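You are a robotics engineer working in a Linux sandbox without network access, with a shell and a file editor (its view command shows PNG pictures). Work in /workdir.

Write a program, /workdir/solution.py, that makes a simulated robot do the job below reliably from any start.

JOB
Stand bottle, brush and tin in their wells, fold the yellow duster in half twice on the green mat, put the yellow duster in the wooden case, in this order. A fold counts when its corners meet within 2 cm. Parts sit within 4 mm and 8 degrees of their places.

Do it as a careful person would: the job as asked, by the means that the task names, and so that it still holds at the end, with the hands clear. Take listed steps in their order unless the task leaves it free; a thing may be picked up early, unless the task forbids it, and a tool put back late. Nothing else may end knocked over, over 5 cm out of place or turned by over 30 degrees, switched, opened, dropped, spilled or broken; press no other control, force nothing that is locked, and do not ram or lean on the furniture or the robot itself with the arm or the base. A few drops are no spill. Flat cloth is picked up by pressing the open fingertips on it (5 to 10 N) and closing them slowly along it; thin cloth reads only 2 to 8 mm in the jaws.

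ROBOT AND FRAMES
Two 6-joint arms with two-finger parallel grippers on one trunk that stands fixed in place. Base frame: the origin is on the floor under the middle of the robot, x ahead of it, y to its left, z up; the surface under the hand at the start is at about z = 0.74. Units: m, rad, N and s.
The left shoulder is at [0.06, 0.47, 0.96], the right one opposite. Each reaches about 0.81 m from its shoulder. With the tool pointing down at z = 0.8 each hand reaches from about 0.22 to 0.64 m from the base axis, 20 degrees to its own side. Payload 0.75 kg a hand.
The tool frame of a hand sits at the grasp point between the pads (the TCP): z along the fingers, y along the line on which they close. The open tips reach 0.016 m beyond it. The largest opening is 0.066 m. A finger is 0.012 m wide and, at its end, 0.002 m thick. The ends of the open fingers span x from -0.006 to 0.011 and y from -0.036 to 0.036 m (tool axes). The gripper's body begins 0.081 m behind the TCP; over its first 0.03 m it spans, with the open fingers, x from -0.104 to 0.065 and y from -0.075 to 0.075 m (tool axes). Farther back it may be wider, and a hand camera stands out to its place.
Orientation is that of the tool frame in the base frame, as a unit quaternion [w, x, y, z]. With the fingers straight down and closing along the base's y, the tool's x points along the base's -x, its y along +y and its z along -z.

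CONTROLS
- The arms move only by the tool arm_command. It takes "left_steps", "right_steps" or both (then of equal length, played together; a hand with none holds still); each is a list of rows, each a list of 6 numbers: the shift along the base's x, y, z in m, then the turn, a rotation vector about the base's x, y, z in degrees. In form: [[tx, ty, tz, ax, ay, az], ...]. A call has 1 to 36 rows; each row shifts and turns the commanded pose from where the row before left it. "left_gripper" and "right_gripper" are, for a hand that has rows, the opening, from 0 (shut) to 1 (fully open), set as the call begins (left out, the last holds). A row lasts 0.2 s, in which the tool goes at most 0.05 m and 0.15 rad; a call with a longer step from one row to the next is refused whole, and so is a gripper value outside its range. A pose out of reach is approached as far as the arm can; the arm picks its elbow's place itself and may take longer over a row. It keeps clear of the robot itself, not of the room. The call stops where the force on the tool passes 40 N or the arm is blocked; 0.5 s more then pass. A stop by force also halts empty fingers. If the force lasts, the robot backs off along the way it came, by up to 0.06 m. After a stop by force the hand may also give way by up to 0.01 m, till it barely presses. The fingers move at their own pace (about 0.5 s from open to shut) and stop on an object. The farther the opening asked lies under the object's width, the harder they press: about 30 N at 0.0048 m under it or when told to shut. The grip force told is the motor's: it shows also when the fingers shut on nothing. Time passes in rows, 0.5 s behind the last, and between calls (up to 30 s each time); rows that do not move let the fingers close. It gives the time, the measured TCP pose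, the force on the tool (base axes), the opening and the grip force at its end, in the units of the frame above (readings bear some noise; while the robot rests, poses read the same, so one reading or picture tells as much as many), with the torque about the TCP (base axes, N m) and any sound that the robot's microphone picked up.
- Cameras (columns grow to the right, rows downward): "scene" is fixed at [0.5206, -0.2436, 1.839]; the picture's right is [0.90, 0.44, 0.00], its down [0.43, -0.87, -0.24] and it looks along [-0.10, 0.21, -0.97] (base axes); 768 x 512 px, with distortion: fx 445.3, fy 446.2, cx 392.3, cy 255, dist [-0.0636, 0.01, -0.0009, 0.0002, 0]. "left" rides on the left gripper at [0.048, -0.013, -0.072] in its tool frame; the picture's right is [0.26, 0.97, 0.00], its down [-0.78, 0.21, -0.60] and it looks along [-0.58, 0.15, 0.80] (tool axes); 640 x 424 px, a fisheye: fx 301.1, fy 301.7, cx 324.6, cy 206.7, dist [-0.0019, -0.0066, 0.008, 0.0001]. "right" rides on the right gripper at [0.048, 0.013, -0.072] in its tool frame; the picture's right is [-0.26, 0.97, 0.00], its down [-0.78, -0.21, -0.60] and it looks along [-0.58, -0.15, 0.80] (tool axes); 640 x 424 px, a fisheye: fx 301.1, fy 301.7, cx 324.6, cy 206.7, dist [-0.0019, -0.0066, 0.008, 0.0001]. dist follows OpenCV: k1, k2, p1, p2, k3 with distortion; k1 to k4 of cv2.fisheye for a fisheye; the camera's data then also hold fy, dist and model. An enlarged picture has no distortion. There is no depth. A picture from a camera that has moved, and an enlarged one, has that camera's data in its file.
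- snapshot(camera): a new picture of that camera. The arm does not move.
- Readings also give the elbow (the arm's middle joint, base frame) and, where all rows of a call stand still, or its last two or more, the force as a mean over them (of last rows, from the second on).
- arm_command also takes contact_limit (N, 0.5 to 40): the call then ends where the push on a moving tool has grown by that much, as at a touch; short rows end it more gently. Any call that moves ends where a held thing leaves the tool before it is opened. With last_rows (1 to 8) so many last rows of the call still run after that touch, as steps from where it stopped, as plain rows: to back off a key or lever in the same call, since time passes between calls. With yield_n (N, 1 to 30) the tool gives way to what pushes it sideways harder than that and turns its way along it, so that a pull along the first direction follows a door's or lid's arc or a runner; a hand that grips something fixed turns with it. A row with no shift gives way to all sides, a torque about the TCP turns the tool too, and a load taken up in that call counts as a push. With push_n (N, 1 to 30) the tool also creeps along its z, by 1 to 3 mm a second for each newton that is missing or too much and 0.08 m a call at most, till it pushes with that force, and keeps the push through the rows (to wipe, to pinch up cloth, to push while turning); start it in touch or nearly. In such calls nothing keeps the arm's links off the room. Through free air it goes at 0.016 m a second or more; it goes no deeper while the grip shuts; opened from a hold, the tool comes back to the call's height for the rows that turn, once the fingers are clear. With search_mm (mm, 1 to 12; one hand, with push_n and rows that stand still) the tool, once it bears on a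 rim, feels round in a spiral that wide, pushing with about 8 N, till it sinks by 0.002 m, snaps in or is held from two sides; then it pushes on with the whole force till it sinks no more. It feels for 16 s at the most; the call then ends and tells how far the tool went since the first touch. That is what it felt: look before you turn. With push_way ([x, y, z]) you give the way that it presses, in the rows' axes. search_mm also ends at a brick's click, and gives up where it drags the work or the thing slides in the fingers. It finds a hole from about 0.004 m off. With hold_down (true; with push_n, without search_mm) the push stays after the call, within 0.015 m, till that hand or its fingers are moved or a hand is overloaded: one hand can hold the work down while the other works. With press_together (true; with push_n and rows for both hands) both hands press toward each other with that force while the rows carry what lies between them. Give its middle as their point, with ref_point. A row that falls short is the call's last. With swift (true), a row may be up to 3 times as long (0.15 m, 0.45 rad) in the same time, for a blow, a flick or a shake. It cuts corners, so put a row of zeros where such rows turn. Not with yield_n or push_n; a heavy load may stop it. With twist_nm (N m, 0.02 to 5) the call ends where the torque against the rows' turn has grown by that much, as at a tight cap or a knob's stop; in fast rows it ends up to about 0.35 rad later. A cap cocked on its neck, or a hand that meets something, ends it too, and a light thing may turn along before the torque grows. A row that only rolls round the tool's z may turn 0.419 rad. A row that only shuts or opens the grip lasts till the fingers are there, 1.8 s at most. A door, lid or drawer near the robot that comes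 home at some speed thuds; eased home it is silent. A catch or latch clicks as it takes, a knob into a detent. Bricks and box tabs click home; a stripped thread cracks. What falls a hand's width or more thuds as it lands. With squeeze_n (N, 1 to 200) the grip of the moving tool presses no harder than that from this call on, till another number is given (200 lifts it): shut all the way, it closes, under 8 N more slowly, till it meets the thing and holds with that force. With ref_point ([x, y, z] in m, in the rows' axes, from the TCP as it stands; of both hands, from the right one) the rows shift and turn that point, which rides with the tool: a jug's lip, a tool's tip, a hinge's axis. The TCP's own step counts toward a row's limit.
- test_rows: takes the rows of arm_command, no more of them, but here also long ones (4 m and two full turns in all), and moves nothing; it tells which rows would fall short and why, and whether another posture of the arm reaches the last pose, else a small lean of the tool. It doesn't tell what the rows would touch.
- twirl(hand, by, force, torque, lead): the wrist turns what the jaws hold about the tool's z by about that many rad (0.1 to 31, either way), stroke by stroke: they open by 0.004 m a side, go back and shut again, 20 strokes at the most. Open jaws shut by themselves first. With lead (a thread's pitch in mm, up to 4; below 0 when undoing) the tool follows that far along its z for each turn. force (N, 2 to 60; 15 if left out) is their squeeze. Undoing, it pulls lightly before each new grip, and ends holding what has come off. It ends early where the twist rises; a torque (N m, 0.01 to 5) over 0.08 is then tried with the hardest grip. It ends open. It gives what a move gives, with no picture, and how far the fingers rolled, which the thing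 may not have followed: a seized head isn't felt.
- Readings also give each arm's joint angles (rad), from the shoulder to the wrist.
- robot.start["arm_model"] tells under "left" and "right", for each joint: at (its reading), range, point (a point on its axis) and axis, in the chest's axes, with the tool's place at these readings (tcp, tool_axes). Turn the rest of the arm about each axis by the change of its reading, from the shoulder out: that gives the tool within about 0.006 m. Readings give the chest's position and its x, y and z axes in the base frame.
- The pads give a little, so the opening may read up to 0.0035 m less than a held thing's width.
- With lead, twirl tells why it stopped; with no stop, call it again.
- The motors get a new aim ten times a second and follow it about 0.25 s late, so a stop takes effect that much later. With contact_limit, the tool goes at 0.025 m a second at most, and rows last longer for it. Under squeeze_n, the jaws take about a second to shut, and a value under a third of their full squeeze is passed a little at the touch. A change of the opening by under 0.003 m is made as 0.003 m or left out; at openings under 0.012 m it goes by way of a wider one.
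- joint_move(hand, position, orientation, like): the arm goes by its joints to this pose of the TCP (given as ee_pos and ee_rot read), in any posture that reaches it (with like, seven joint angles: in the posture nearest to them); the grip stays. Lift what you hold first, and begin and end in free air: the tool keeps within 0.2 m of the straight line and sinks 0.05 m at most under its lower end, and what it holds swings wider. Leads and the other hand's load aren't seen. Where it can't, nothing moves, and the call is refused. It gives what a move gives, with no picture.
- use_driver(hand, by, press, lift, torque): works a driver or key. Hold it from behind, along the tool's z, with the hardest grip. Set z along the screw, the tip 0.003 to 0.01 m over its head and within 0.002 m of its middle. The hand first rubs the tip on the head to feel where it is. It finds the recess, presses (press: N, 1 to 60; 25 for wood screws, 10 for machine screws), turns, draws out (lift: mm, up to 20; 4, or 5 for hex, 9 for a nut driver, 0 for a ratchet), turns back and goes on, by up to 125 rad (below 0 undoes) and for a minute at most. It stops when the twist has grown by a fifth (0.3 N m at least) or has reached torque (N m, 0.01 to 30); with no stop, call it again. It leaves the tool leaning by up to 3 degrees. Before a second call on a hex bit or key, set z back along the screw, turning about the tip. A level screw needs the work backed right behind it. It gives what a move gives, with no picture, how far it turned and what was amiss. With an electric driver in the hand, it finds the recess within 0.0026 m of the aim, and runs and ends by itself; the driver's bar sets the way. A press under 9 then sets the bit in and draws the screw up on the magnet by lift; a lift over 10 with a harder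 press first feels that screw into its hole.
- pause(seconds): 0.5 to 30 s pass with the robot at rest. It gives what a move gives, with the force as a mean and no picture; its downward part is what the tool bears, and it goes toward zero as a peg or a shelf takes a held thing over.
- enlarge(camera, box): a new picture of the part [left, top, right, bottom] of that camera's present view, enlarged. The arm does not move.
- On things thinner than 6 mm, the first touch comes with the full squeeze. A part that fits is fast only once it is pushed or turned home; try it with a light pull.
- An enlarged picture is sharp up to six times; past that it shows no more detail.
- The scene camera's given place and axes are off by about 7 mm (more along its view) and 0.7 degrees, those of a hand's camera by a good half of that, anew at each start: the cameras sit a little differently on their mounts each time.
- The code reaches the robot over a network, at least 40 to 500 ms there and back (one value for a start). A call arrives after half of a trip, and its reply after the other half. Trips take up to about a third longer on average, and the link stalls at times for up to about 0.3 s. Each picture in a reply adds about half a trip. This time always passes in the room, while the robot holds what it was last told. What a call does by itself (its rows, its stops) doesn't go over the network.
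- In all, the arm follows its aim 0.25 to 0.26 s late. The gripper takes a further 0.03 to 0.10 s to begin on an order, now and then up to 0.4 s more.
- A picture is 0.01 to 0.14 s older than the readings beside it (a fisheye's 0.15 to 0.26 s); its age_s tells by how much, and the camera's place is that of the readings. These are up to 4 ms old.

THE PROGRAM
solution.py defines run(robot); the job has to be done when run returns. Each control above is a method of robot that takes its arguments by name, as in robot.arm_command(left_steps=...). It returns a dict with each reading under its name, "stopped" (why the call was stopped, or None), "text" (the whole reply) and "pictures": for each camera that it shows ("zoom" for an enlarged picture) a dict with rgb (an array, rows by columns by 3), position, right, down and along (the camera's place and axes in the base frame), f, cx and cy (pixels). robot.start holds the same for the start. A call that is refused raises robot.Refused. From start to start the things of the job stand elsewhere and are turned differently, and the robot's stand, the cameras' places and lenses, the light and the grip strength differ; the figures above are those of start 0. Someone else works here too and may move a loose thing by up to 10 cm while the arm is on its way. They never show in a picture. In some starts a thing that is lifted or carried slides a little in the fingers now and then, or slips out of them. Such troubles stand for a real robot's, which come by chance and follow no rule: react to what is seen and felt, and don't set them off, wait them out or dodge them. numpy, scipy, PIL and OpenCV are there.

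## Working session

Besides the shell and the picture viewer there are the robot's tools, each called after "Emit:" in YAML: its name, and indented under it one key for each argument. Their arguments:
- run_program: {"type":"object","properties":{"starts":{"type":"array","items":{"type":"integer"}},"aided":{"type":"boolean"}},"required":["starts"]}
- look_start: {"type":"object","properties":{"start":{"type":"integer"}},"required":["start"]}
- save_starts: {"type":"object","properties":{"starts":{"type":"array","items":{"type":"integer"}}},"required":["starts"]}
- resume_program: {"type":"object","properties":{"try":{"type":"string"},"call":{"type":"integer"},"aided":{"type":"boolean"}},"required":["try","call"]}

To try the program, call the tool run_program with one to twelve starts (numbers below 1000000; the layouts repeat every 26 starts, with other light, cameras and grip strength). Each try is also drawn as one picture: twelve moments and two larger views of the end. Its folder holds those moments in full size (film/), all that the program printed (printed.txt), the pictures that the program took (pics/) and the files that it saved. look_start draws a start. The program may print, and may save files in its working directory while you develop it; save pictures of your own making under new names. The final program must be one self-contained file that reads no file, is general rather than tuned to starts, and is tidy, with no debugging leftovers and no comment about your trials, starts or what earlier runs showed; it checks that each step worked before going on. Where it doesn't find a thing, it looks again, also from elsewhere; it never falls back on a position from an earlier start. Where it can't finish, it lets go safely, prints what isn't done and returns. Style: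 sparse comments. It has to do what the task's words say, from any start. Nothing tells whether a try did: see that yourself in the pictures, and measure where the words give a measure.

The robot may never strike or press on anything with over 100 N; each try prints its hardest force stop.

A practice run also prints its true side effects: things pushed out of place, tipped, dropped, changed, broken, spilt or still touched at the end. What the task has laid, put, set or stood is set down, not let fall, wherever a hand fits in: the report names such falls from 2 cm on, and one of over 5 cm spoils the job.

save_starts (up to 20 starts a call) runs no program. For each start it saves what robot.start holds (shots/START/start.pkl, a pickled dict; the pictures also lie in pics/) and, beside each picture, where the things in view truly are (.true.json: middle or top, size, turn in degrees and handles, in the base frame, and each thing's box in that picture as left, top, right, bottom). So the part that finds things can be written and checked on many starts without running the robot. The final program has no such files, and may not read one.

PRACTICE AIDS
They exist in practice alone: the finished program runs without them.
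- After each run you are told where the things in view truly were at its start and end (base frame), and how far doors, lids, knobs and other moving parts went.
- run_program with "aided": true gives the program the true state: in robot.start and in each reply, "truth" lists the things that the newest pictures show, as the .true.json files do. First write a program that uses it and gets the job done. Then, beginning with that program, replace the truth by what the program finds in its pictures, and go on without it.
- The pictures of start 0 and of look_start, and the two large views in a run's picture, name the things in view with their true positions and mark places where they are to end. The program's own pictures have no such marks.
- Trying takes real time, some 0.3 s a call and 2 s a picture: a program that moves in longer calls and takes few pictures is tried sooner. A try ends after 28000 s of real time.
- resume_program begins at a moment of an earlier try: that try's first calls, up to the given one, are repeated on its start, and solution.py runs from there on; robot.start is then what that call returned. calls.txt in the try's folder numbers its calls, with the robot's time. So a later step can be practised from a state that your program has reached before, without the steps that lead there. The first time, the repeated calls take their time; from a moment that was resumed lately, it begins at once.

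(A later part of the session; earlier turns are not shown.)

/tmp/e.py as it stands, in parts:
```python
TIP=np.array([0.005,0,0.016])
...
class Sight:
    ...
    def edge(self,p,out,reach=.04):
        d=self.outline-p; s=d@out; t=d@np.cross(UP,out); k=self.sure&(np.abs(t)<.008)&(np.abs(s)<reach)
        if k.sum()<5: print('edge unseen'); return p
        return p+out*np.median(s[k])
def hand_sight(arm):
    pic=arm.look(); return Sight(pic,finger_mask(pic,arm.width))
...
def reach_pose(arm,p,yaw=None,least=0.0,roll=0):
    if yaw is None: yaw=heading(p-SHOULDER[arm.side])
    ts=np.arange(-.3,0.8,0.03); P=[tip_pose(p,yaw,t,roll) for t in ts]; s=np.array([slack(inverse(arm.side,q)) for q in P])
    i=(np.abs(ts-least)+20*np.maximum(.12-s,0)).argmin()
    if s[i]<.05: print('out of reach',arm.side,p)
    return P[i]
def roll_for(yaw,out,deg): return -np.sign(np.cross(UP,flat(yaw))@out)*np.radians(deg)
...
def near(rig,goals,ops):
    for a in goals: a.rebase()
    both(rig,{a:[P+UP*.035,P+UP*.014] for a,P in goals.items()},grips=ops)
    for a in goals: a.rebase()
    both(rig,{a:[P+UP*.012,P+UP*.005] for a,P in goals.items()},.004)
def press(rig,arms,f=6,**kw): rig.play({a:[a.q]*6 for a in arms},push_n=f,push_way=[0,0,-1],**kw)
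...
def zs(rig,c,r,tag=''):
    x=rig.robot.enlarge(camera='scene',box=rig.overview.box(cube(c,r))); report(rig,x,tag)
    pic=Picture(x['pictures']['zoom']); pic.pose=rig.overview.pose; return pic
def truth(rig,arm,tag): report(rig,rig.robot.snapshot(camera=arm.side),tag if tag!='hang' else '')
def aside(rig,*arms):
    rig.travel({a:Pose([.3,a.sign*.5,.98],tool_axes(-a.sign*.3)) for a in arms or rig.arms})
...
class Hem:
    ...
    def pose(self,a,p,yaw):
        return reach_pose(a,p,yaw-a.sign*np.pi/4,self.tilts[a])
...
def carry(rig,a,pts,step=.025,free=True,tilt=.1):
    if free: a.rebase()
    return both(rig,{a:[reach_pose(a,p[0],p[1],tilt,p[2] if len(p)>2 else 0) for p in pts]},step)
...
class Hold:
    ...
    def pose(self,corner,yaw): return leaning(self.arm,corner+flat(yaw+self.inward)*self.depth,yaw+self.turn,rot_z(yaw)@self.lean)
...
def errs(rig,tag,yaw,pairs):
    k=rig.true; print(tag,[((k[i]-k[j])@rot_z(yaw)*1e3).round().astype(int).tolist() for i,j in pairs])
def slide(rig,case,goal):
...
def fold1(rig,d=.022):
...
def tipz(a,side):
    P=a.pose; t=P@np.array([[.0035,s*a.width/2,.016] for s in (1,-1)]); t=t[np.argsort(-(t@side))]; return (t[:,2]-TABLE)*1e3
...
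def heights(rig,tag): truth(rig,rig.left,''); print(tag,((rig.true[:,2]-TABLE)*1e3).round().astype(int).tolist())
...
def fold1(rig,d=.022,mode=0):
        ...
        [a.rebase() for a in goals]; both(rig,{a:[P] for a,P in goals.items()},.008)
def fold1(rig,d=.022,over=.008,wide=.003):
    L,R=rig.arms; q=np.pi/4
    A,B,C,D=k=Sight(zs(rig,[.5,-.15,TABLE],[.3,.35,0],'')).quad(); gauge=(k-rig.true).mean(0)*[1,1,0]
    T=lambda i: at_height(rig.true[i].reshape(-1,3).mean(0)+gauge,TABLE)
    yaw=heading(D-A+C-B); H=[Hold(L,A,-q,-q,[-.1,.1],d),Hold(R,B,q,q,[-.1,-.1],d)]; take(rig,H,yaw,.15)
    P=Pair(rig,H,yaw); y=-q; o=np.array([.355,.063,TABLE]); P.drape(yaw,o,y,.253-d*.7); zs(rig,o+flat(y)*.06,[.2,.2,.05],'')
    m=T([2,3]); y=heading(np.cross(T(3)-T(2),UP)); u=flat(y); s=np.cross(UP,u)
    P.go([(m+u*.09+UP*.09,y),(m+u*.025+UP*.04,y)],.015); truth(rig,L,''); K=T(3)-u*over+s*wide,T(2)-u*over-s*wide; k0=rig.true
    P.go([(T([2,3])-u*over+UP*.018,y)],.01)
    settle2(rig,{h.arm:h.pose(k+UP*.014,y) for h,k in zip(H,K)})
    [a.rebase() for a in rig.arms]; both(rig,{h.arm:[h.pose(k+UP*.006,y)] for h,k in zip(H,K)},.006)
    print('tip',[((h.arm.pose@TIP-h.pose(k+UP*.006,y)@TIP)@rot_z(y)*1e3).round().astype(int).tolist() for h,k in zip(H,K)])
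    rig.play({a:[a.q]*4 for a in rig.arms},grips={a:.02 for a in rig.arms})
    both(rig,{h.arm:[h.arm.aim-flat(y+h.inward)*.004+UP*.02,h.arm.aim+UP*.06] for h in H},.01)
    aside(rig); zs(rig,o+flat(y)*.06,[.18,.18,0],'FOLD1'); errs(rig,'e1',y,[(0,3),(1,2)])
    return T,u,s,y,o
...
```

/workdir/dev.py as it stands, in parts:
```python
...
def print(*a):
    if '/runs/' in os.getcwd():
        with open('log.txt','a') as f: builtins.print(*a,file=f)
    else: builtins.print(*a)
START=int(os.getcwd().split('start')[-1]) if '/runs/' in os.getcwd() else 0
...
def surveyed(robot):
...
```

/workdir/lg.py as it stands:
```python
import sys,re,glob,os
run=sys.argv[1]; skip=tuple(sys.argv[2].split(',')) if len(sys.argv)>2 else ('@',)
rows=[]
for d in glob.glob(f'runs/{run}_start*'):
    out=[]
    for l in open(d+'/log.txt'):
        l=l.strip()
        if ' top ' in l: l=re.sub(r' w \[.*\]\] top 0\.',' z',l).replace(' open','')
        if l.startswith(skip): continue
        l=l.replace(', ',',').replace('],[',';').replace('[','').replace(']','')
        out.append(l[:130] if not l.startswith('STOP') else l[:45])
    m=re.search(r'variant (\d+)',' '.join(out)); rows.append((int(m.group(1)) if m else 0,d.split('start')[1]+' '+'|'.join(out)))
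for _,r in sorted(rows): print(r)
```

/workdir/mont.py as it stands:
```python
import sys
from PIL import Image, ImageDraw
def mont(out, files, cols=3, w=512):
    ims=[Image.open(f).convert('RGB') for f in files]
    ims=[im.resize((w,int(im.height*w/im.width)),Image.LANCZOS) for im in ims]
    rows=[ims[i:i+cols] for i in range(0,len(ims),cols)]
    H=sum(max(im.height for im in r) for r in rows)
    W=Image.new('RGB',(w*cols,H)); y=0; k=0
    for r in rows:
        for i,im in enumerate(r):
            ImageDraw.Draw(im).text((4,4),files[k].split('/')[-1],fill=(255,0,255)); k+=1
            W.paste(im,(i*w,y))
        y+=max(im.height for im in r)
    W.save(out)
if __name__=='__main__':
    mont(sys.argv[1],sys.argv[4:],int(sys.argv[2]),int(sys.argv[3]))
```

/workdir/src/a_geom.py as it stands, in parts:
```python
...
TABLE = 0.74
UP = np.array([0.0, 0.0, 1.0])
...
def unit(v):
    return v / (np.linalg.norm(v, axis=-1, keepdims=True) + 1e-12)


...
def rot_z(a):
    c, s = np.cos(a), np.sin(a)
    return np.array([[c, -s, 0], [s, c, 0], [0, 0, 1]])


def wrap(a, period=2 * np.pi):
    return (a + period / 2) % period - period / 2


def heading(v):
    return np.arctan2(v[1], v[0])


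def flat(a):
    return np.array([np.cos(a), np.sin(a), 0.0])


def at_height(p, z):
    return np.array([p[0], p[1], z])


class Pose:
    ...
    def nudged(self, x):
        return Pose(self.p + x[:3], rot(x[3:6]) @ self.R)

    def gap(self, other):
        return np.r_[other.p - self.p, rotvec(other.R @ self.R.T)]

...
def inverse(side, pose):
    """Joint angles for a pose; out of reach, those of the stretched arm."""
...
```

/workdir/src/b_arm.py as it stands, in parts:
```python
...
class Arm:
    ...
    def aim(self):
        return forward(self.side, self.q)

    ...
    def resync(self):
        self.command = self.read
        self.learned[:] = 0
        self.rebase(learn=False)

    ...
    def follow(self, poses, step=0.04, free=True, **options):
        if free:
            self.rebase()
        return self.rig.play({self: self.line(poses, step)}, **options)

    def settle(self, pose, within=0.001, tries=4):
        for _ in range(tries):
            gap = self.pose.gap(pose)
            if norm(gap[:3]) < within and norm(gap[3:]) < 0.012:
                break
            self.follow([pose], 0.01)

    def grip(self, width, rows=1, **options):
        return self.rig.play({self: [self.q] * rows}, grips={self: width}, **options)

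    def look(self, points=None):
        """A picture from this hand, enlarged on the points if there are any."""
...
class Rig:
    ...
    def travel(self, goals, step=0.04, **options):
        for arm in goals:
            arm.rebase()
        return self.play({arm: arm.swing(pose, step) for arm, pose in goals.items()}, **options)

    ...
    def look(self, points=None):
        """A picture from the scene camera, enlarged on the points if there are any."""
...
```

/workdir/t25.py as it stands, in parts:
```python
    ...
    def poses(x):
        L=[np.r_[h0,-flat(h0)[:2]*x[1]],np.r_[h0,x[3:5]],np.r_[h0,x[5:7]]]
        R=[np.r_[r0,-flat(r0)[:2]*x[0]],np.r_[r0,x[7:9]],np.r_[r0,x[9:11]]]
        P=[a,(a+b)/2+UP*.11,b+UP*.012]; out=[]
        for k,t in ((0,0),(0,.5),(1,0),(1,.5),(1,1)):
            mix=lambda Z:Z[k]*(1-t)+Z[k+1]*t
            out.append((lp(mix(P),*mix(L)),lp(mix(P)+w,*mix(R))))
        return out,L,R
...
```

View /workdir/v/a.png

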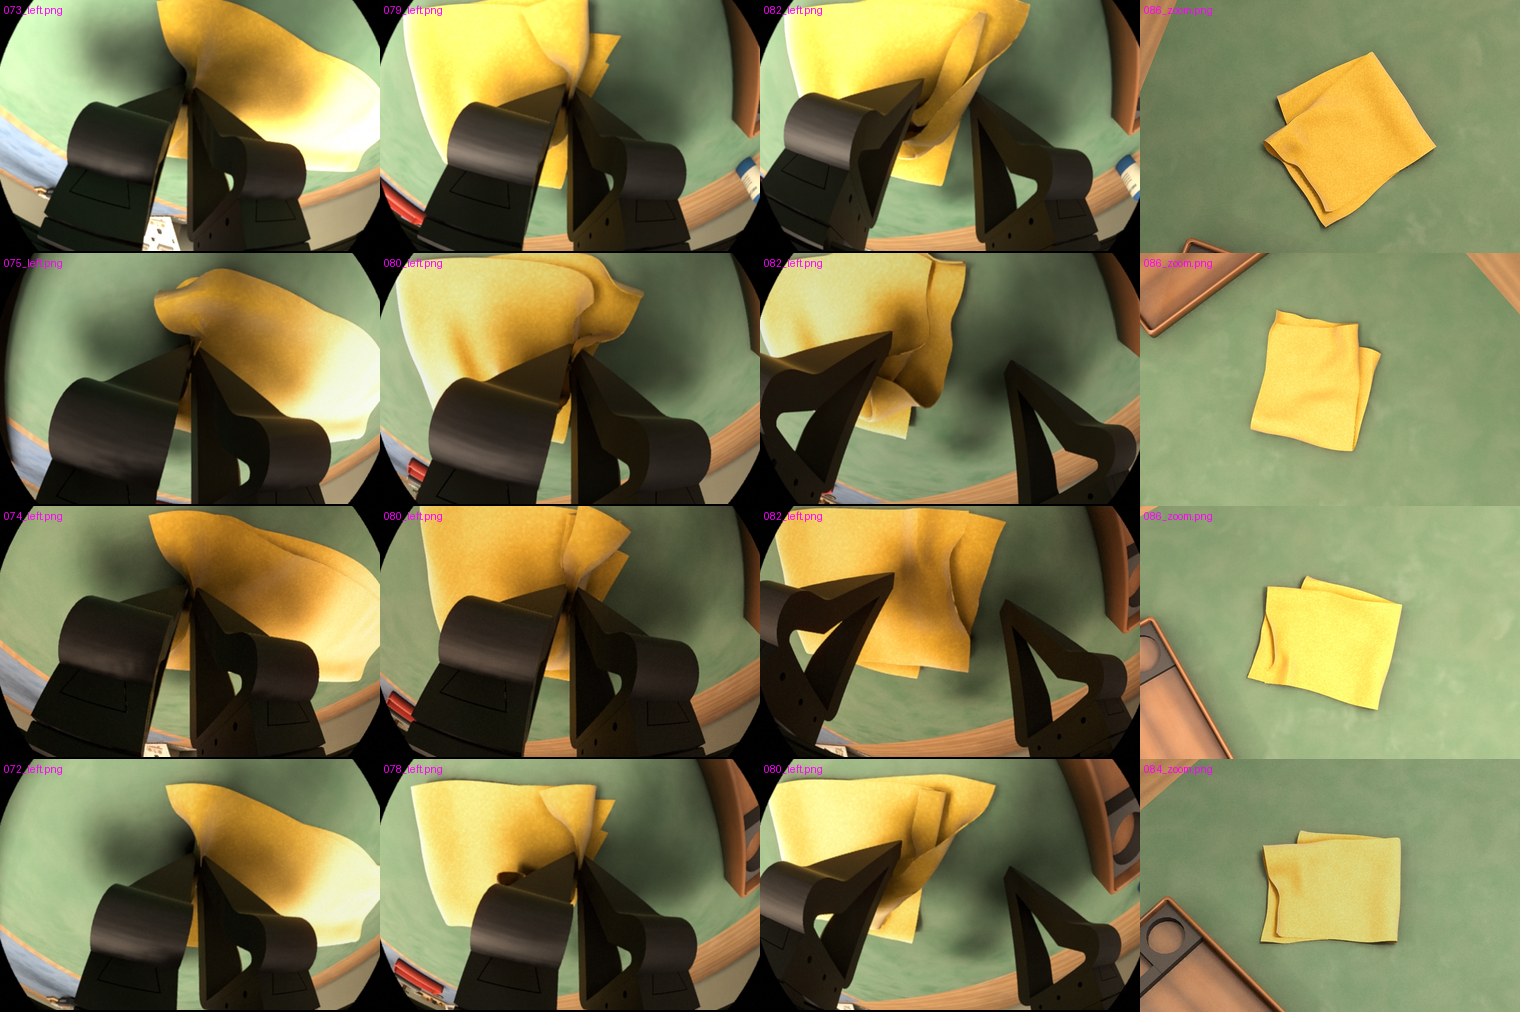

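```bash
cd /workdir && cat >> cl7.py <<'E'
def glide(rig,a,poses,**kw):
    rows=[]
    for P,Q in zip(poses,poses[1:]):
        g=P.gap(Q); rows.append(list(map(float,np.r_[g[:3],np.degrees(g[3:])]))); a.command=a.command.nudged(g); a.q=inverse(a.side,a.aim.nudged(g))
    rig.state=rig.robot.arm_command(**{a.side+'_steps':rows},**kw)
    if rig.state['stopped']: print('STOP',rig.state['stopped']); a.resync()
def close_on(rig,a,poses,f):
    kw={a.side+'_gripper':0,'push_n':f,'push_way':[0,0,-1]}
    glide(rig,a,poses+poses[-1:]*3,squeeze_n=30,**kw)
    if a.width>.012: print('stall',a.width); glide(rig,a,poses[-1:]*4,squeeze_n=200,**kw)
def edge_take(rig,a,E,inward,h,outer,inner,f,roll,roll2,shift):
    op=outer+inner; p=E+inward*(inner-op/2)
    at=lambda t:reach_pose(a,p+inward*shift*op/2*t,h,0,roll_for(h,-inward,roll+(roll2-roll)*t))+UP*np.sin(np.radians(roll))*op/2*(1-t)
    near(rig,{a:at(0)},{a:op}); press(rig,[a],f,hold_down=True); z=tipz(a,inward)
    close_on(rig,a,[at(t) for t in np.linspace(0,1,5)],f); a.resync()
    print('etake',z.round(1),tipz(a,inward).round(1),a.width,((a.pose@TIP-E)@inward*1e3).round()); return at_height(a.pose@TIP,TABLE)
def corner_take(rig,a,K,h,depth,more,f):
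    P=reach_pose(a,K+flat(h)*depth,h,0); near(rig,{a:P},{a:.066}); press(rig,[a],f,hold_down=True); z=tipz(a,X)
    close_on(rig,a,[P+flat(h)*more*t for t in np.linspace(0,1,5)],f); a.resync()
    print('ctake',z.round(1),tipz(a,X).round(1),a.width,((a.pose@TIP-K)@flat(h)*1e3).round()); return at_height(a.pose@TIP,TABLE)
def fold2(rig,T,take,lat=.048,inner=.034,side=.005,ahead=0):
    L=rig.left; s=unit(T([0,3])-T([1,2])); v=np.cross(s,UP); h=heading(v); E=T([1,2])+v*lat; G=T([0,3]); k0=rig.true
    rig.travel({L:reach_pose(L,E+s*.02,h)+UP*.05},grips={L:.06},rest=1); E=hand_sight(L).edge(E,-s); cut=(T([1,2])-E)@s
    p=edge_take(rig,L,E,s,h,.008,inner,*take); L.look()
    carry(rig,L,[(p+UP*.015,h)],.008,False,0); b=G+v*(lat+side)-s*(inner-cut-ahead); r=(b-p)@s/2
    P=[(p+(b-p)*(1-np.cos(t*np.pi))/2+UP*(.014+(r-.03)*np.sin(t*np.pi)),h) for t in np.linspace(0,1,9)[1:]]
    carry(rig,L,P,.015,True,0); L.settle(reach_pose(L,*P[-1]),.002,2); truth(rig,L,''); errs(rig,'held',heading(s),[(0,3),(1,3),(2,3)])
    L.follow([L.aim+s*.03],.008,grips={L:.066}); L.look(); L.follow([L.aim+s*.02+UP*.008,L.aim+s*.04+UP*.05],.01); aside(rig)
    zs(rig,G+(v-s)*.06,[.11,.11,0],'FOLD2'); errs(rig,'e2',heading(s),[(0,3),(1,3),(2,3)]); print('Dmoved',((rig.true-k0)[3]@rot_z(heading(s))*1e3).round())
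    return s,v
def carry_case(rig,T,e1,e2,home,corner,take):
    L=rig.left; k=np.array([T(i) for i in range(4)]); m=k.mean(0); d1,d2=(k-m)@e1,(k-m)@e2
    if np.ptp(d1)>.05 or np.ptp(d2)>.05: return
    turn=wrap(-np.pi/2-heading(e1)); R=rot_z(turn)
    if corner:
        K=m+e1*d1.min()+e2*d2.min(); g0=unit(e1+e2); h=wrap(heading(g0)+.9,np.pi)-.9
        if flat(h)@g0<0: h+=np.pi*(1 if h<0 else -1)
        rig.travel({L:reach_pose(L,K+g0*.024,h)+UP*.05},grips={L:.066},rest=1); L.look(); p=ref=corner_take(rig,L,K,h,.024,*take); n=.15
    else:
        E=m+e1*d1.min()+e2*(d2.max()+.04); h=wrap(heading(e1)+np.pi/2+.9,np.pi)-.9; g0=e1; inner=.045
        rig.travel({L:reach_pose(L,E+e1*.02,h)+UP*.05},grips={L:.06},rest=1); E=hand_sight(L).edge(E,-e1)
        p=edge_take(rig,L,E,e1,h,.008,inner,*take); ref=E+e1*inner; n=.1
    L.look(); g=R@g0; o=home+[-.095,.073,.005]+R@(ref-m); t=h+turn
    carry(rig,L,[(p+UP*.05,h)],.008,False,0); heights(rig,'z4')
    carry(rig,L,[(p+g0*.04+UP*.1,h),(p+g0*.06+UP*(n+.07),h),(o+g*(n-.01)+UP*(n+.07),t)],.02,True,0)
    carry(rig,L,[(o+g*(n-.01)+UP*(n+.01),t),(o+g*(n-.05)+UP*(n-.02),t),(o+g*.015+UP*.04,t),(o+UP*.01,t)],.015,True,0); L.look()
    if corner: L.grip(.03,3); L.look(); L.follow([L.aim-g*.004+UP*.02,L.aim+UP*.06],.01)
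    else: L.follow([L.aim-g*.025],.008,grips={L:.06}); L.look(); L.follow([L.aim+UP*.06],.01)
    aside(rig,L); zs(rig,home+[-.02,0,0],[.12,.12,0],'CASE'); errs(rig,'e3',np.pi/2,[(0,3),(1,3),(2,3)])
E
sed -i 's/def fold1(rig,d=.022,over=.008,wide=.003):/def fold1(rig,d=.022,over=0,wide=.003,short=.008):/; s/K=T(3)-u\*over+s\*wide/K=T(3)-u*(over-short)+s*wide/' cl7.py
cat > e21.py <<'E'
def run(robot):
    rig,case=surveyed(robot); L,R=rig.arms
    V=[2,8,10,3,13,22,28,34,36,29,39,48].index(START)
    take=[(4,5,5,.7),(4,9,9,.7),(5,4,16,.6)][V%3]; wide=[.006,.012][V//6]; corner=V%2
    t2=[[(4,14,14,.8),(5,8,22,.7)],[(0,4),(.012,4)]][corner][V//2%2]; print('variant',V,take,wide,corner,t2)
    home=np.array([.46,.33,TABLE]); slide(rig,case,home); aside(rig)
    T,v,s,y,o=fold1(rig,.022,0,wide)
    s,v=fold2(rig,T,take)
    carry_case(rig,T,-s,v,home,corner,t2)
E
cat cl2.py cl3.py cl4.py cl5.py cl6.py cl7.py e21.py > /tmp/e.py && ./mk.sh /tmp/e.py
```

```text
(no output)
```

Emit:
run_program:
  starts: [2,8,10,3,13,22,28,34,36,29,39,48]
  aided: true

```text
start 2: the program ran to its end; ended at 117 s after 66 calls; force stops 0; side effects: none; picture: runs/029_start2/film.png
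truly, at the start (base frame, m): fluid bottle middle [0.62, 0.411, 0.782], turned -1.0 degrees; record brush middle [0.516, 0.405, 0.759], turned -2.0 degrees; putty tin middle [0.314, 0.382, 0.757], turned -145.0 degrees; yellow duster middle [0.555, -0.097, 0.74], its own corners [[0.384, 0.004, 0.741], [0.474, -0.271, 0.741], [0.717, -0.196, 0.741], [0.627, 0.078, 0.743]], 100% lying open; green mat top [0.435, 0.07, 0.74], turned 90.0 degrees; wooden case top [0.496, 0.21, 0.745], turned -90.0 degrees
truly, at the end (base frame, m): fluid bottle middle [0.62, 0.411, 0.782], turned -1.0 degrees; record brush middle [0.493, 0.454, 0.759], turned 0.0 degrees; putty tin middle [0.308, 0.385, 0.757], turned -137.0 degrees; yellow duster middle [0.423, 0.236, 0.754], its own corners [[0.36, 0.385, 0.746], [0.381, 0.111, 0.741], [0.371, 0.142, 0.741], [0.333, 0.272, 0.761]], 46% lying open; green mat top [0.435, 0.07, 0.74], turned 90.0 degrees; wooden case top [0.429, 0.335, 0.745], turned -90.0 degrees; switch spacer middle [0.475, -0.568, 0.807], turned -90.0 degrees; switch spacer middle [0.475, -0.568, 0.783], turned -90.0 degrees; green wafer middle [0.475, -0.6, 0.795], turned -90.0 degrees; switch spacer middle [0.475, -0.632, 0.807], turned -90.0 degrees; selector base middle [0.475, -0.6, 0.8], turned -90.0 degrees; scrap tray middle [0.49, -0.4, 0.752], turned -90.0 degrees; wooden case middle [0.458, 0.334, 0.755], turned -90.0 degrees; new wafer middle [0.45, -0.795, 0.765], turned -90.0 degrees; burnt wafer middle [0.61, -0.61, 0.743], turned -98.0 degrees; scale plate middle [0.545, -0.795, 0.764], turned -90.0 degrees

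start 8: the program ran to its end; ended at 79 s after 49 calls; force stops 1, the hardest at 40 N; side effects: rc cloth is still touched; picture: runs/029_start8/film.png
truly, at the start (base frame, m): fluid bottle middle [0.702, 0.256, 0.782], turned 22.0 degrees; record brush middle [0.578, 0.409, 0.759], turned -168.0 degrees; putty tin middle [0.467, 0.426, 0.757], turned 88.0 degrees; yellow duster middle [0.501, -0.119, 0.74], its own corners [[0.337, -0.006, 0.741], [0.408, -0.287, 0.741], [0.655, -0.23, 0.741], [0.584, 0.051, 0.743]], 100% lying open; green mat top [0.435, 0.07, 0.74], turned 90.0 degrees; wooden case top [0.496, 0.21, 0.745], turned -90.0 degrees; wooden case middle [0.525, 0.21, 0.755], turned -90.0 degrees
truly, at the end (base frame, m): fluid bottle middle [0.702, 0.256, 0.782], turned 22.0 degrees; record brush middle [0.566, 0.44, 0.759], turned 179.0 degrees; putty tin middle [0.464, 0.447, 0.757], turned 78.0 degrees; yellow duster middle [0.489, 0.025, 0.746], its own corners [[0.541, 0.11, 0.743], [0.552, 0.071, 0.745], [0.395, 0.098, 0.741], [0.537, 0.109, 0.741]], 37% lying open; green mat top [0.435, 0.07, 0.74], turned 90.0 degrees; wooden case top [0.432, 0.323, 0.745], turned -91.0 degrees; wooden case middle [0.461, 0.322, 0.755], turned -91.0 degrees; green wafer middle [0.475, -0.6, 0.795], turned -90.0 degrees; selector base middle [0.475, -0.6, 0.8], turned -90.0 degrees; scrap tray middle [0.49, -0.4, 0.752], turned -90.0 degrees; new wafer middle [0.45, -0.795, 0.765], turned -90.0 degrees; scale plate middle [0.545, -0.795, 0.764], turned -90.0 degrees

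start 10: the program ran to its end; ended at 92 s after 49 calls; force stops 0; side effects: none; picture: runs/029_start10/film.png
truly, at the start (base frame, m): fluid bottle middle [0.644, 0.43, 0.782], turned 54.0 degrees; record brush middle [0.479, 0.422, 0.759], turned 15.0 degrees; putty tin middle [0.575, 0.385, 0.757], turned -39.0 degrees; yellow duster middle [0.55, -0.104, 0.74], its own corners [[0.44, 0.063, 0.741], [0.401, -0.224, 0.741], [0.651, -0.264, 0.741], [0.691, 0.022, 0.743]], 100% lying open; green mat top [0.435, 0.07, 0.74], turned 90.0 degrees; wooden case top [0.496, 0.21, 0.745], turned -90.0 degrees; wooden case middle [0.525, 0.21, 0.755], turned -90.0 degrees
truly, at the end (base frame, m): fluid bottle middle [0.644, 0.43, 0.782], turned 54.0 degrees; record brush middle [0.476, 0.438, 0.759], turned -1.0 degrees; putty tin middle [0.565, 0.442, 0.757], turned -86.0 degrees; yellow duster middle [0.437, 0.027, 0.745], its own corners [[0.468, 0.127, 0.744], [0.468, 0.106, 0.749], [0.327, 0.064, 0.741], [0.472, 0.13, 0.741]], 37% lying open; green mat top [0.435, 0.07, 0.74], turned 90.0 degrees; wooden case top [0.43, 0.319, 0.745], turned -91.0 degrees; switch spacer middle [0.475, -0.568, 0.807], turned -90.0 degrees; switch spacer middle [0.475, -0.568, 0.783], turned -90.0 degrees; green wafer middle [0.475, -0.6, 0.795], turned -90.0 degrees; switch spacer middle [0.475, -0.632, 0.807], turned -90.0 degrees; selector base middle [0.475, -0.6, 0.8], turned -90.0 degrees; scrap tray middle [0.49, -0.4, 0.752], turned -90.0 degrees; wooden case middle [0.459, 0.318, 0.755], turned -91.0 degrees; new wafer middle [0.45, -0.795, 0.765], turned -90.0 degrees; burnt wafer middle [0.61, -0.61, 0.743], turned -98.0 degrees; scale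 plate middle [0.545, -0.795, 0.764], turned -90.0 degrees

start 3: the program ran to its end; ended at 95 s after 49 calls; force stops 0; side effects: none; picture: runs/029_start3/film.png
truly, at the start (base frame, m): fluid bottle middle [0.598, 0.371, 0.782], turned 158.0 degrees; record brush middle [0.685, 0.352, 0.759], turned 141.0 degrees; putty tin middle [0.308, 0.308, 0.757], turned 151.0 degrees; yellow duster middle [0.498, -0.175, 0.74], its own corners [[0.372, -0.02, 0.741], [0.362, -0.309, 0.741], [0.615, -0.323, 0.741], [0.625, -0.035, 0.743]], 100% lying open; green mat top [0.435, 0.02, 0.74], turned 90.0 degrees; wooden case top [0.496, 0.16, 0.745], turned -90.0 degrees
truly, at the end (base frame, m): fluid bottle middle [0.586, 0.441, 0.782], turned 102.0 degrees; record brush middle [0.685, 0.352, 0.759], turned 141.0 degrees; putty tin middle [0.306, 0.309, 0.757], turned 153.0 degrees; yellow duster middle [0.449, 0.046, 0.745], its own corners [[0.483, 0.135, 0.744], [0.487, 0.132, 0.76], [0.378, 0.117, 0.741], [0.483, 0.133, 0.741]], 33% lying open; green mat top [0.435, 0.02, 0.74], turned 90.0 degrees; wooden case top [0.427, 0.322, 0.745], turned -91.0 degrees; switch spacer middle [0.475, -0.618, 0.807], turned -90.0 degrees; switch spacer middle [0.475, -0.618, 0.783], turned -90.0 degrees; green wafer middle [0.475, -0.65, 0.795], turned -90.0 degrees; switch spacer middle [0.475, -0.682, 0.807], turned -90.0 degrees; scrap tray middle [0.49, -0.45, 0.752], turned -90.0 degrees; selector base middle [0.475, -0.65, 0.8], turned -90.0 degrees; wooden case middle [0.456, 0.322, 0.755], turned -91.0 degrees; burnt wafer middle [0.61, -0.66, 0.743], turned -98.0 degrees; new wafer middle [0.45, -0.845, 0.765], turned -90.0 degrees

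start 13: the program ran to its end; ended at 107 s after 49 calls; force stops 0; side effects: none; picture: runs/029_start13/film.png
truly, at the start (base frame, m): fluid bottle middle [0.661, 0.303, 0.782], turned -94.0 degrees; record brush middle [0.467, 0.367, 0.759], turned -27.0 degrees; putty tin middle [0.346, 0.286, 0.757], turned -169.0 degrees; yellow duster middle [0.499, -0.167, 0.74], its own corners [[0.367, -0.018, 0.741], [0.369, -0.307, 0.741], [0.622, -0.31, 0.741], [0.62, -0.021, 0.743]], 100% lying open; green mat top [0.435, 0.02, 0.74], turned 90.0 degrees; wooden case top [0.496, 0.16, 0.745], turned -90.0 degrees; wooden case middle [0.525, 0.16, 0.755], turned -90.0 degrees
truly, at the end (base frame, m): fluid bottle middle [0.661, 0.303, 0.782], turned -94.0 degrees; record brush middle [0.437, 0.474, 0.759], turned -25.0 degrees; putty tin middle [0.306, 0.308, 0.757], turned -99.0 degrees; yellow duster middle [0.461, 0.025, 0.745], its own corners [[0.504, 0.117, 0.747], [0.498, 0.101, 0.749], [0.348, 0.077, 0.742], [0.506, 0.118, 0.741]], 37% lying open; green mat top [0.435, 0.02, 0.74], turned 90.0 degrees; wooden case top [0.427, 0.324, 0.745], turned -90.0 degrees; switch spacer middle [0.475, -0.618, 0.807], turned -90.0 degrees; switch spacer middle [0.475, -0.618, 0.783], turned -90.0 degrees; green wafer middle [0.475, -0.65, 0.795], turned -90.0 degrees; wooden case middle [0.456, 0.324, 0.755], turned -90.0 degrees; switch spacer middle [0.475, -0.682, 0.807], turned -90.0 degrees; scrap tray middle [0.49, -0.45, 0.752], turned -90.0 degrees; selector base middle [0.475, -0.65, 0.8], turned -90.0 degrees; burnt wafer middle [0.61, -0.66, 0.743], turned -98.0 degrees; new wafer middle [0.45, -0.845, 0.765], turned -90.0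 degrees

start 22: the program ran to its end; ended at 92 s after 49 calls; force stops 0; side effects: none; picture: runs/029_start22/film.png
truly, at the start (base frame, m): fluid bottle middle [0.701, 0.239, 0.782], turned -169.0 degrees; record brush middle [0.372, 0.361, 0.759], turned 133.0 degrees; putty tin middle [0.455, 0.34, 0.757], turned 44.0 degrees; yellow duster middle [0.549, -0.145, 0.74], its own corners [[0.435, 0.018, 0.741], [0.403, -0.27, 0.741], [0.655, -0.303, 0.741], [0.686, -0.015, 0.743]], 100% lying open; green mat top [0.435, 0.02, 0.74], turned 90.0 degrees; wooden case top [0.496, 0.16, 0.745], turned -90.0 degrees; wooden case middle [0.525, 0.16, 0.755], turned -90.0 degrees
truly, at the end (base frame, m): fluid bottle middle [0.701, 0.239, 0.782], turned -169.0 degrees; record brush middle [0.328, 0.466, 0.759], turned 145.0 degrees; putty tin middle [0.421, 0.474, 0.757], turned 15.0 degrees; yellow duster middle [0.477, 0.022, 0.745], its own corners [[0.508, 0.119, 0.741], [0.541, 0.086, 0.771], [0.356, 0.061, 0.741], [0.518, 0.113, 0.741]], 37% lying open; green mat top [0.435, 0.02, 0.74], turned 90.0 degrees; wooden case top [0.432, 0.325, 0.745], turned -91.0 degrees; green wafer middle [0.475, -0.65, 0.795], turned -90.0 degrees; scrap tray middle [0.49, -0.45, 0.752], turned -90.0 degrees; switch spacer middle [0.475, -0.682, 0.807], turned -90.0 degrees; selector base middle [0.475, -0.65, 0.8], turned -90.0 degrees; wooden case middle [0.461, 0.324, 0.755], turned -91.0 degrees; new wafer middle [0.45, -0.845, 0.765], turned -90.0 degrees

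start 28: the program ran to its end; ended at 112 s after 67 calls; force stops 1, the hardest at 40 N; side effects: none; picture: runs/029_start28/film.png
truly, at the start (base frame, m): fluid bottle middle [0.62, 0.411, 0.782], turned -1.0 degrees; record brush middle [0.516, 0.405, 0.759], turned -2.0 degrees; putty tin middle [0.314, 0.382, 0.757], turned -145.0 degrees; yellow duster middle [0.555, -0.097, 0.74], its own corners [[0.384, 0.004, 0.741], [0.474, -0.27, 0.741], [0.717, -0.196, 0.741], [0.627, 0.078, 0.743]], 100% lying open; green mat top [0.435, 0.07, 0.74], turned 90.0 degrees; wooden case top [0.496, 0.21, 0.745], turned -90.0 degrees; wooden case middle [0.525, 0.21, 0.755], turned -90.0 degrees
truly, at the end (base frame, m): fluid bottle middle [0.62, 0.411, 0.782], turned -1.0 degrees; record brush middle [0.495, 0.45, 0.759], turned -1.0 degrees; putty tin middle [0.305, 0.386, 0.757], turned -134.0 degrees; yellow duster middle [0.442, 0.254, 0.754], its own corners [[0.465, 0.142, 0.741], [0.407, 0.363, 0.746], [0.366, 0.38, 0.757], [0.448, 0.126, 0.741]], 47% lying open; green mat top [0.435, 0.07, 0.74], turned 90.0 degrees; wooden case top [0.426, 0.331, 0.745], turned -91.0 degrees; switch spacer middle [0.475, -0.568, 0.807], turned -90.0 degrees; switch spacer middle [0.475, -0.568, 0.783], turned -90.0 degrees; green wafer middle [0.475, -0.6, 0.795], turned -90.0 degrees; switch spacer middle [0.475, -0.632, 0.807], turned -90.0 degrees; selector base middle [0.475, -0.6, 0.8], turned -90.0 degrees; scrap tray middle [0.49, -0.4, 0.752], turned -90.0 degrees; wooden case middle [0.455, 0.33, 0.755], turned -91.0 degrees; new wafer middle [0.45, -0.795, 0.765], turned -90.0 degrees; burnt wafer middle [0.61, -0.61, 0.743],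 turned -98.0 degrees; scale plate middle [0.545, -0.795, 0.764], turned -90.0 degrees

start 34: the program ran to its end; ended at 87 s after 50 calls; force stops 1, the hardest at 40 N; side effects: none; picture: runs/029_start34/film.png
truly, at the start (base frame, m): fluid bottle middle [0.702, 0.256, 0.782], turned 22.0 degrees; record brush middle [0.578, 0.409, 0.759], turned -168.0 degrees; putty tin middle [0.467, 0.426, 0.757], turned 88.0 degrees; yellow duster middle [0.501, -0.119, 0.74], its own corners [[0.337, -0.006, 0.741], [0.408, -0.287, 0.741], [0.655, -0.23, 0.741], [0.584, 0.051, 0.743]], 100% lying open; green mat top [0.435, 0.07, 0.74], turned 90.0 degrees; wooden case top [0.496, 0.21, 0.745], turned -90.0 degrees; wooden case middle [0.525, 0.21, 0.755], turned -90.0 degrees
truly, at the end (base frame, m): fluid bottle middle [0.702, 0.256, 0.782], turned 22.0 degrees; record brush middle [0.565, 0.441, 0.759], turned 179.0 degrees; putty tin middle [0.462, 0.448, 0.757], turned 72.0 degrees; yellow duster middle [0.464, 0.03, 0.745], its own corners [[0.497, 0.126, 0.743], [0.508, 0.108, 0.76], [0.362, 0.078, 0.741], [0.507, 0.121, 0.741]], 36% lying open; green mat top [0.435, 0.07, 0.74], turned 90.0 degrees; wooden case top [0.435, 0.324, 0.745], turned -91.0 degrees; selector base middle [0.475, -0.6, 0.8], turned -90.0 degrees; scrap tray middle [0.49, -0.4, 0.752], turned -90.0 degrees; wooden case middle [0.464, 0.323, 0.755], turned -91.0 degrees; new wafer middle [0.45, -0.795, 0.765], turned -90.0 degrees; scale plate middle [0.545, -0.795, 0.764], turned -90.0 degrees

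start 36: the program ran to its end; ended at 102 s after 49 calls; force stops 0; side effects: none; picture: runs/029_start36/film.png
truly, at the start (base frame, m): fluid bottle middle [0.644, 0.43, 0.782], turned 54.0 degrees; record brush middle [0.479, 0.422, 0.759], turned 15.0 degrees; putty tin middle [0.575, 0.385, 0.757], turned -39.0 degrees; yellow duster middle [0.55, -0.104, 0.74], its own corners [[0.44, 0.063, 0.741], [0.401, -0.224, 0.741], [0.651, -0.264, 0.741], [0.691, 0.022, 0.743]], 100% lying open; green mat top [0.435, 0.07, 0.74], turned 90.0 degrees; wooden case top [0.496, 0.21, 0.745], turned -90.0 degrees; wooden case middle [0.525, 0.21, 0.755], turned -90.0 degrees
truly, at the end (base frame, m): fluid bottle middle [0.644, 0.43, 0.782], turned 54.0 degrees; record brush middle [0.475, 0.44, 0.759], turned -1.0 degrees; putty tin middle [0.563, 0.443, 0.757], turned -89.0 degrees; yellow duster middle [0.469, 0.05, 0.746], its own corners [[0.502, 0.143, 0.742], [0.521, 0.089, 0.743], [0.501, 0.115, 0.755], [0.49, 0.137, 0.741]], 28% lying open; green mat top [0.435, 0.07, 0.74], turned 90.0 degrees; wooden case top [0.429, 0.321, 0.745], turned -91.0 degrees; selector base middle [0.475, -0.6, 0.8], turned -90.0 degrees; scrap tray middle [0.49, -0.4, 0.752], turned -90.0 degrees; wooden case middle [0.458, 0.32, 0.755], turned -91.0 degrees; new wafer middle [0.45, -0.795, 0.765], turned -90.0 degrees; burnt wafer middle [0.61, -0.61, 0.743], turned -98.0 degrees; scale plate middle [0.545, -0.795, 0.764], turned -90.0 degrees

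start 29: the program ran to its end; ended at 90 s after 49 calls; force stops 0; side effects: none; picture: runs/029_start29/film.png
truly, at the start (base frame, m): fluid bottle middle [0.598, 0.371, 0.782], turned 158.0 degrees; record brush middle [0.685, 0.352, 0.759], turned 141.0 degrees; putty tin middle [0.308, 0.308, 0.757], turned 151.0 degrees; yellow duster middle [0.498, -0.175, 0.74], its own corners [[0.372, -0.02, 0.741], [0.362, -0.309, 0.741], [0.615, -0.323, 0.741], [0.625, -0.035, 0.743]], 100% lying open; green mat top [0.435, 0.02, 0.74], turned 90.0 degrees; wooden case top [0.496, 0.16, 0.745], turned -90.0 degrees
truly, at the end (base frame, m): fluid bottle middle [0.586, 0.442, 0.782], turned 96.0 degrees; record brush middle [0.685, 0.352, 0.759], turned 141.0 degrees; putty tin middle [0.304, 0.31, 0.757], turned 154.0 degrees; yellow duster middle [0.449, 0.022, 0.747], its own corners [[0.462, 0.117, 0.742], [0.509, 0.092, 0.749], [0.372, 0.083, 0.741], [0.48, 0.121, 0.741]], 34% lying open; green mat top [0.435, 0.02, 0.74], turned 90.0 degrees; wooden case top [0.425, 0.323, 0.745], turned -91.0 degrees; switch spacer middle [0.475, -0.618, 0.807], turned -90.0 degrees; switch spacer middle [0.475, -0.618, 0.783], turned -90.0 degrees; green wafer middle [0.475, -0.65, 0.795], turned -90.0 degrees; switch spacer middle [0.475, -0.682, 0.807], turned -90.0 degrees; scrap tray middle [0.49, -0.45, 0.752], turned -90.0 degrees; selector base middle [0.475, -0.65, 0.8], turned -90.0 degrees; wooden case middle [0.454, 0.323, 0.755], turned -91.0 degrees; burnt wafer middle [0.61, -0.66, 0.743], turned -98.0 degrees; new wafer middle [0.45, -0.845, 0.765], turned -90.0 degrees

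start 39: the program ran to its end; ended at 90 s after 47 calls; force stops 0; side effects: none; picture: runs/029_start39/film.png
truly, at the start (base frame, m): fluid bottle middle [0.661, 0.303, 0.782], turned -94.0 degrees; record brush middle [0.467, 0.367, 0.759], turned -27.0 degrees; putty tin middle [0.346, 0.286, 0.757], turned -169.0 degrees; yellow duster middle [0.499, -0.167, 0.74], its own corners [[0.367, -0.018, 0.741], [0.369, -0.307, 0.741], [0.622, -0.31, 0.741], [0.62, -0.021, 0.743]], 100% lying open; green mat top [0.435, 0.02, 0.74], turned 90.0 degrees; wooden case top [0.496, 0.16, 0.745], turned -90.0 degrees; wooden case middle [0.525, 0.16, 0.755], turned -90.0 degrees
truly, at the end (base frame, m): fluid bottle middle [0.661, 0.303, 0.782], turned -94.0 degrees; record brush middle [0.436, 0.473, 0.759], turned -23.0 degrees; putty tin middle [0.308, 0.304, 0.757], turned -114.0 degrees; yellow duster middle [0.508, 0.1, 0.75], its own corners [[0.451, 0.166, 0.766], [0.434, 0.082, 0.74], [0.494, -0.035, 0.741], [0.478, 0.109, 0.741]], 32% lying open; green mat top [0.435, 0.02, 0.74], turned 90.0 degrees; wooden case top [0.429, 0.324, 0.745], turned -90.0 degrees; switch spacer middle [0.475, -0.618, 0.807], turned -90.0 degrees; switch spacer middle [0.475, -0.618, 0.783], turned -90.0 degrees; green wafer middle [0.475, -0.65, 0.795], turned -90.0 degrees; scrap tray middle [0.49, -0.45, 0.752], turned -90.0 degrees; switch spacer middle [0.475, -0.682, 0.807], turned -90.0 degrees; selector base middle [0.475, -0.65, 0.8], turned -90.0 degrees; wooden case middle [0.458, 0.324, 0.755], turned -90.0 degrees; burnt wafer middle [0.61, -0.66, 0.743], turned -98.0 degrees; new wafer middle [0.45, -0.845, 0.765], turned -90.0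 degrees

start 48: the program ran to its end; ended at 91 s after 49 calls; force stops 0; side effects: none; picture: runs/029_start48/film.png
truly, at the start (base frame, m): fluid bottle middle [0.701, 0.239, 0.782], turned -169.0 degrees; record brush middle [0.372, 0.361, 0.759], turned 133.0 degrees; putty tin middle [0.455, 0.34, 0.757], turned 44.0 degrees; yellow duster middle [0.549, -0.145, 0.74], its own corners [[0.435, 0.018, 0.741], [0.403, -0.27, 0.741], [0.655, -0.303, 0.741], [0.686, -0.015, 0.743]], 100% lying open; green mat top [0.435, 0.02, 0.74], turned 90.0 degrees; wooden case top [0.496, 0.16, 0.745], turned -90.0 degrees; wooden case middle [0.525, 0.16, 0.755], turned -90.0 degrees
truly, at the end (base frame, m): fluid bottle middle [0.701, 0.239, 0.782], turned -169.0 degrees; record brush middle [0.329, 0.468, 0.759], turned 140.0 degrees; putty tin middle [0.531, 0.447, 0.757], turned -25.0 degrees; yellow duster middle [0.448, 0.043, 0.746], its own corners [[0.47, 0.135, 0.746], [0.502, 0.127, 0.757], [0.351, 0.102, 0.741], [0.48, 0.128, 0.741]], 36% lying open; green mat top [0.435, 0.02, 0.74], turned 90.0 degrees; wooden case top [0.431, 0.324, 0.745], turned -91.0 degrees; switch spacer middle [0.475, -0.618, 0.807], turned -90.0 degrees; switch spacer middle [0.475, -0.618, 0.783], turned -90.0 degrees; green wafer middle [0.475, -0.65, 0.795], turned -90.0 degrees; scrap tray middle [0.49, -0.45, 0.752], turned -90.0 degrees; switch spacer middle [0.475, -0.682, 0.807], turned -90.0 degrees; selector base middle [0.475, -0.65, 0.8], turned -90.0 degrees; wooden case middle [0.46, 0.324, 0.755], turned -91.0 degrees; new wafer middle [0.45, -0.845, 0.765], turned -90.0 degrees
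```

```bash
cd /workdir && python3 lg.py 029 "w ,FOLD1,z ,FOLD2,JOGG,tip,held"; grep -h STOP runs/029*/log.txt;  f=""; for s in 8 10 13 22 34 36 ; do n=$(ls runs/029_start$s/pics/*zoom.png | sed -n 3p); f="$f $(ls runs/029_start$s/pics/*.png | grep -v right | sed -n "\#$n#,\$p" | sed -n '2,3p')"; done; python3 mont.py v/a.png 4 450 $f
```

```text
2 variant 0 (4,5,5,0.7) 0.006 0 (4,14,14,0.8)|e1 2,-1,9;12,5,1|etake 5.9 2.2 9.3 9.2 0.0017 22.0|e2 0,17,0;-14,5,18;-30,7,13|Dmoved -1. -2.  0.|etake 13.8  1.2 7.1 6.8 0.0015 31.0|z4 38,43,24,1|CASE z781 0.46 AD 117 BC 33 max 275|e3 113,-27,-15;-161,-48,-20;-130,-38,-20
8 variant 1 (4,9,9,0.7) 0.006 1 (0,4)|e1 18,4,4;-1,17,2|etake 6.8 0.3 2.3 2.1 0.0012 28.0|e2 4,-1,2;-6,-41,4;-129,59,0|Dmoved 0. 0. 0.
10 variant 2 (5,4,16,0.6) 0.006 0 (5,8,22,0.7)|e1 4,-3,3;-4,11,2|etake 5.8 2.8 5.1 4.6 0.0016 22.0|e2 -5,0,3;-19,-15,8;-151,49,0|Dmoved -1. -0.  0.
3 variant 3 (4,5,5,0.7) 0.006 1 (0.012,4)|e1 11,5,7;-3,18,4|etake  3.  -0.6 1.1 1.  0.001 14.0|e2 1,2,3;2,-3,19;-91,55,0|Dmoved -5. -5.  0.
13 variant 4 (4,9,9,0.7) 0.006 0 (4,14,14,0.8)|e1 8,1,7;1,9,6|etake 8.7 2.4 8.2 8.1 0.0008 22.0|e2 -2,0,6;-16,-9,8;-153,58,1|Dmoved 0. 0. 0.
22 variant 5 (5,4,16,0.6) 0.006 1 (0,4)|e1 5,1,1;2,11,7|etake 7.8 4.9 7.  6.7 0.0011 22.0|e2 -4,11,0;1,-35,30;-159,61,0|Dmoved -5.  0.  0.
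28 variant 6 (4,5,5,0.7) 0.012 0 (5,8,22,0.7)|stall 0.0019,0.0462|e1 5,-8,14;10,2,5|etake 5.8 2.5 9.8 9.6 0.0026 16.0|e2 -20,20,6;3,-6,1;-12,-5,5|Dmoved -4. -2.  0.|etake 7.5 0.4 4.2 3.5 0.0019 32.0|z4 8,57,57,1|CASE z775 0.47 AD 23 BC 46 max 267|e3 16,-17,0;237,41,5;254,82,16
34 variant 7 (4,9,9,0.7) 0.012 1 (0.012,4)|stall 0.0398,0.0065|e1 8,-8,1;1,2,4|etake 6.6 0.1 1.1 0.9 0.0013 19.0|e2 -5,10,2;-7,-11,19;-139,59,0|Dmoved -1. -2.  0.
36 variant 8 (5,4,16,0.6) 0.012 0 (4,14,14,0.8)|STOP stopped in row 3 (right hand): the held |STOP stopped in row 1 (right hand): the held |e1 21,14,0;-17,22,0|etake 3.6 0.5 2.5 1.9 0.002 22.0|e2 13,-2,1;-1,-57,2;-3,-24,14|Dmoved -3. -1.  0.
29 variant 9 (4,5,5,0.7) 0.012 1 (0,4)|e1 1,-9,3;14,0,3|etake 4.1 0.5 2.6 2.4 0.0026 11.0|e2 -16,10,1;0,-41,8;-103,50,0|Dmoved -1. -3.  0.
39 variant 10 (4,9,9,0.7) 0.012 0 (5,8,22,0.7)|STOP stopped in row 12 (right hand): the held|e1 -6,39,11;-12,150,0|edge unseen|etake 10.9  4.2 5.  4.7 0.0019 23.0|e2 54,32,25;-31,41,-1;-142,-30,0|Dmoved  34. -10.  -6.
48 variant 11 (5,4,16,0.6) 0.012 1 (0.012,4)|e1 11,9,9;5,22,1|etake 5.7 2.6 4.5 4.1 0.0014 22.0|e2 -3,12,5;15,-16,16;-112,69,0|Dmoved -3. -2.  0.
STOP stopped in row 3 (right hand): the held thing left the tool; the commanded pose is now the measured one
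STOP stopped in row 1 (right hand): the held thing left the tool; the commanded pose is now the measured one
STOP stopped in row 12 (right hand): the held thing left the tool; the commanded pose is now the measured one
```

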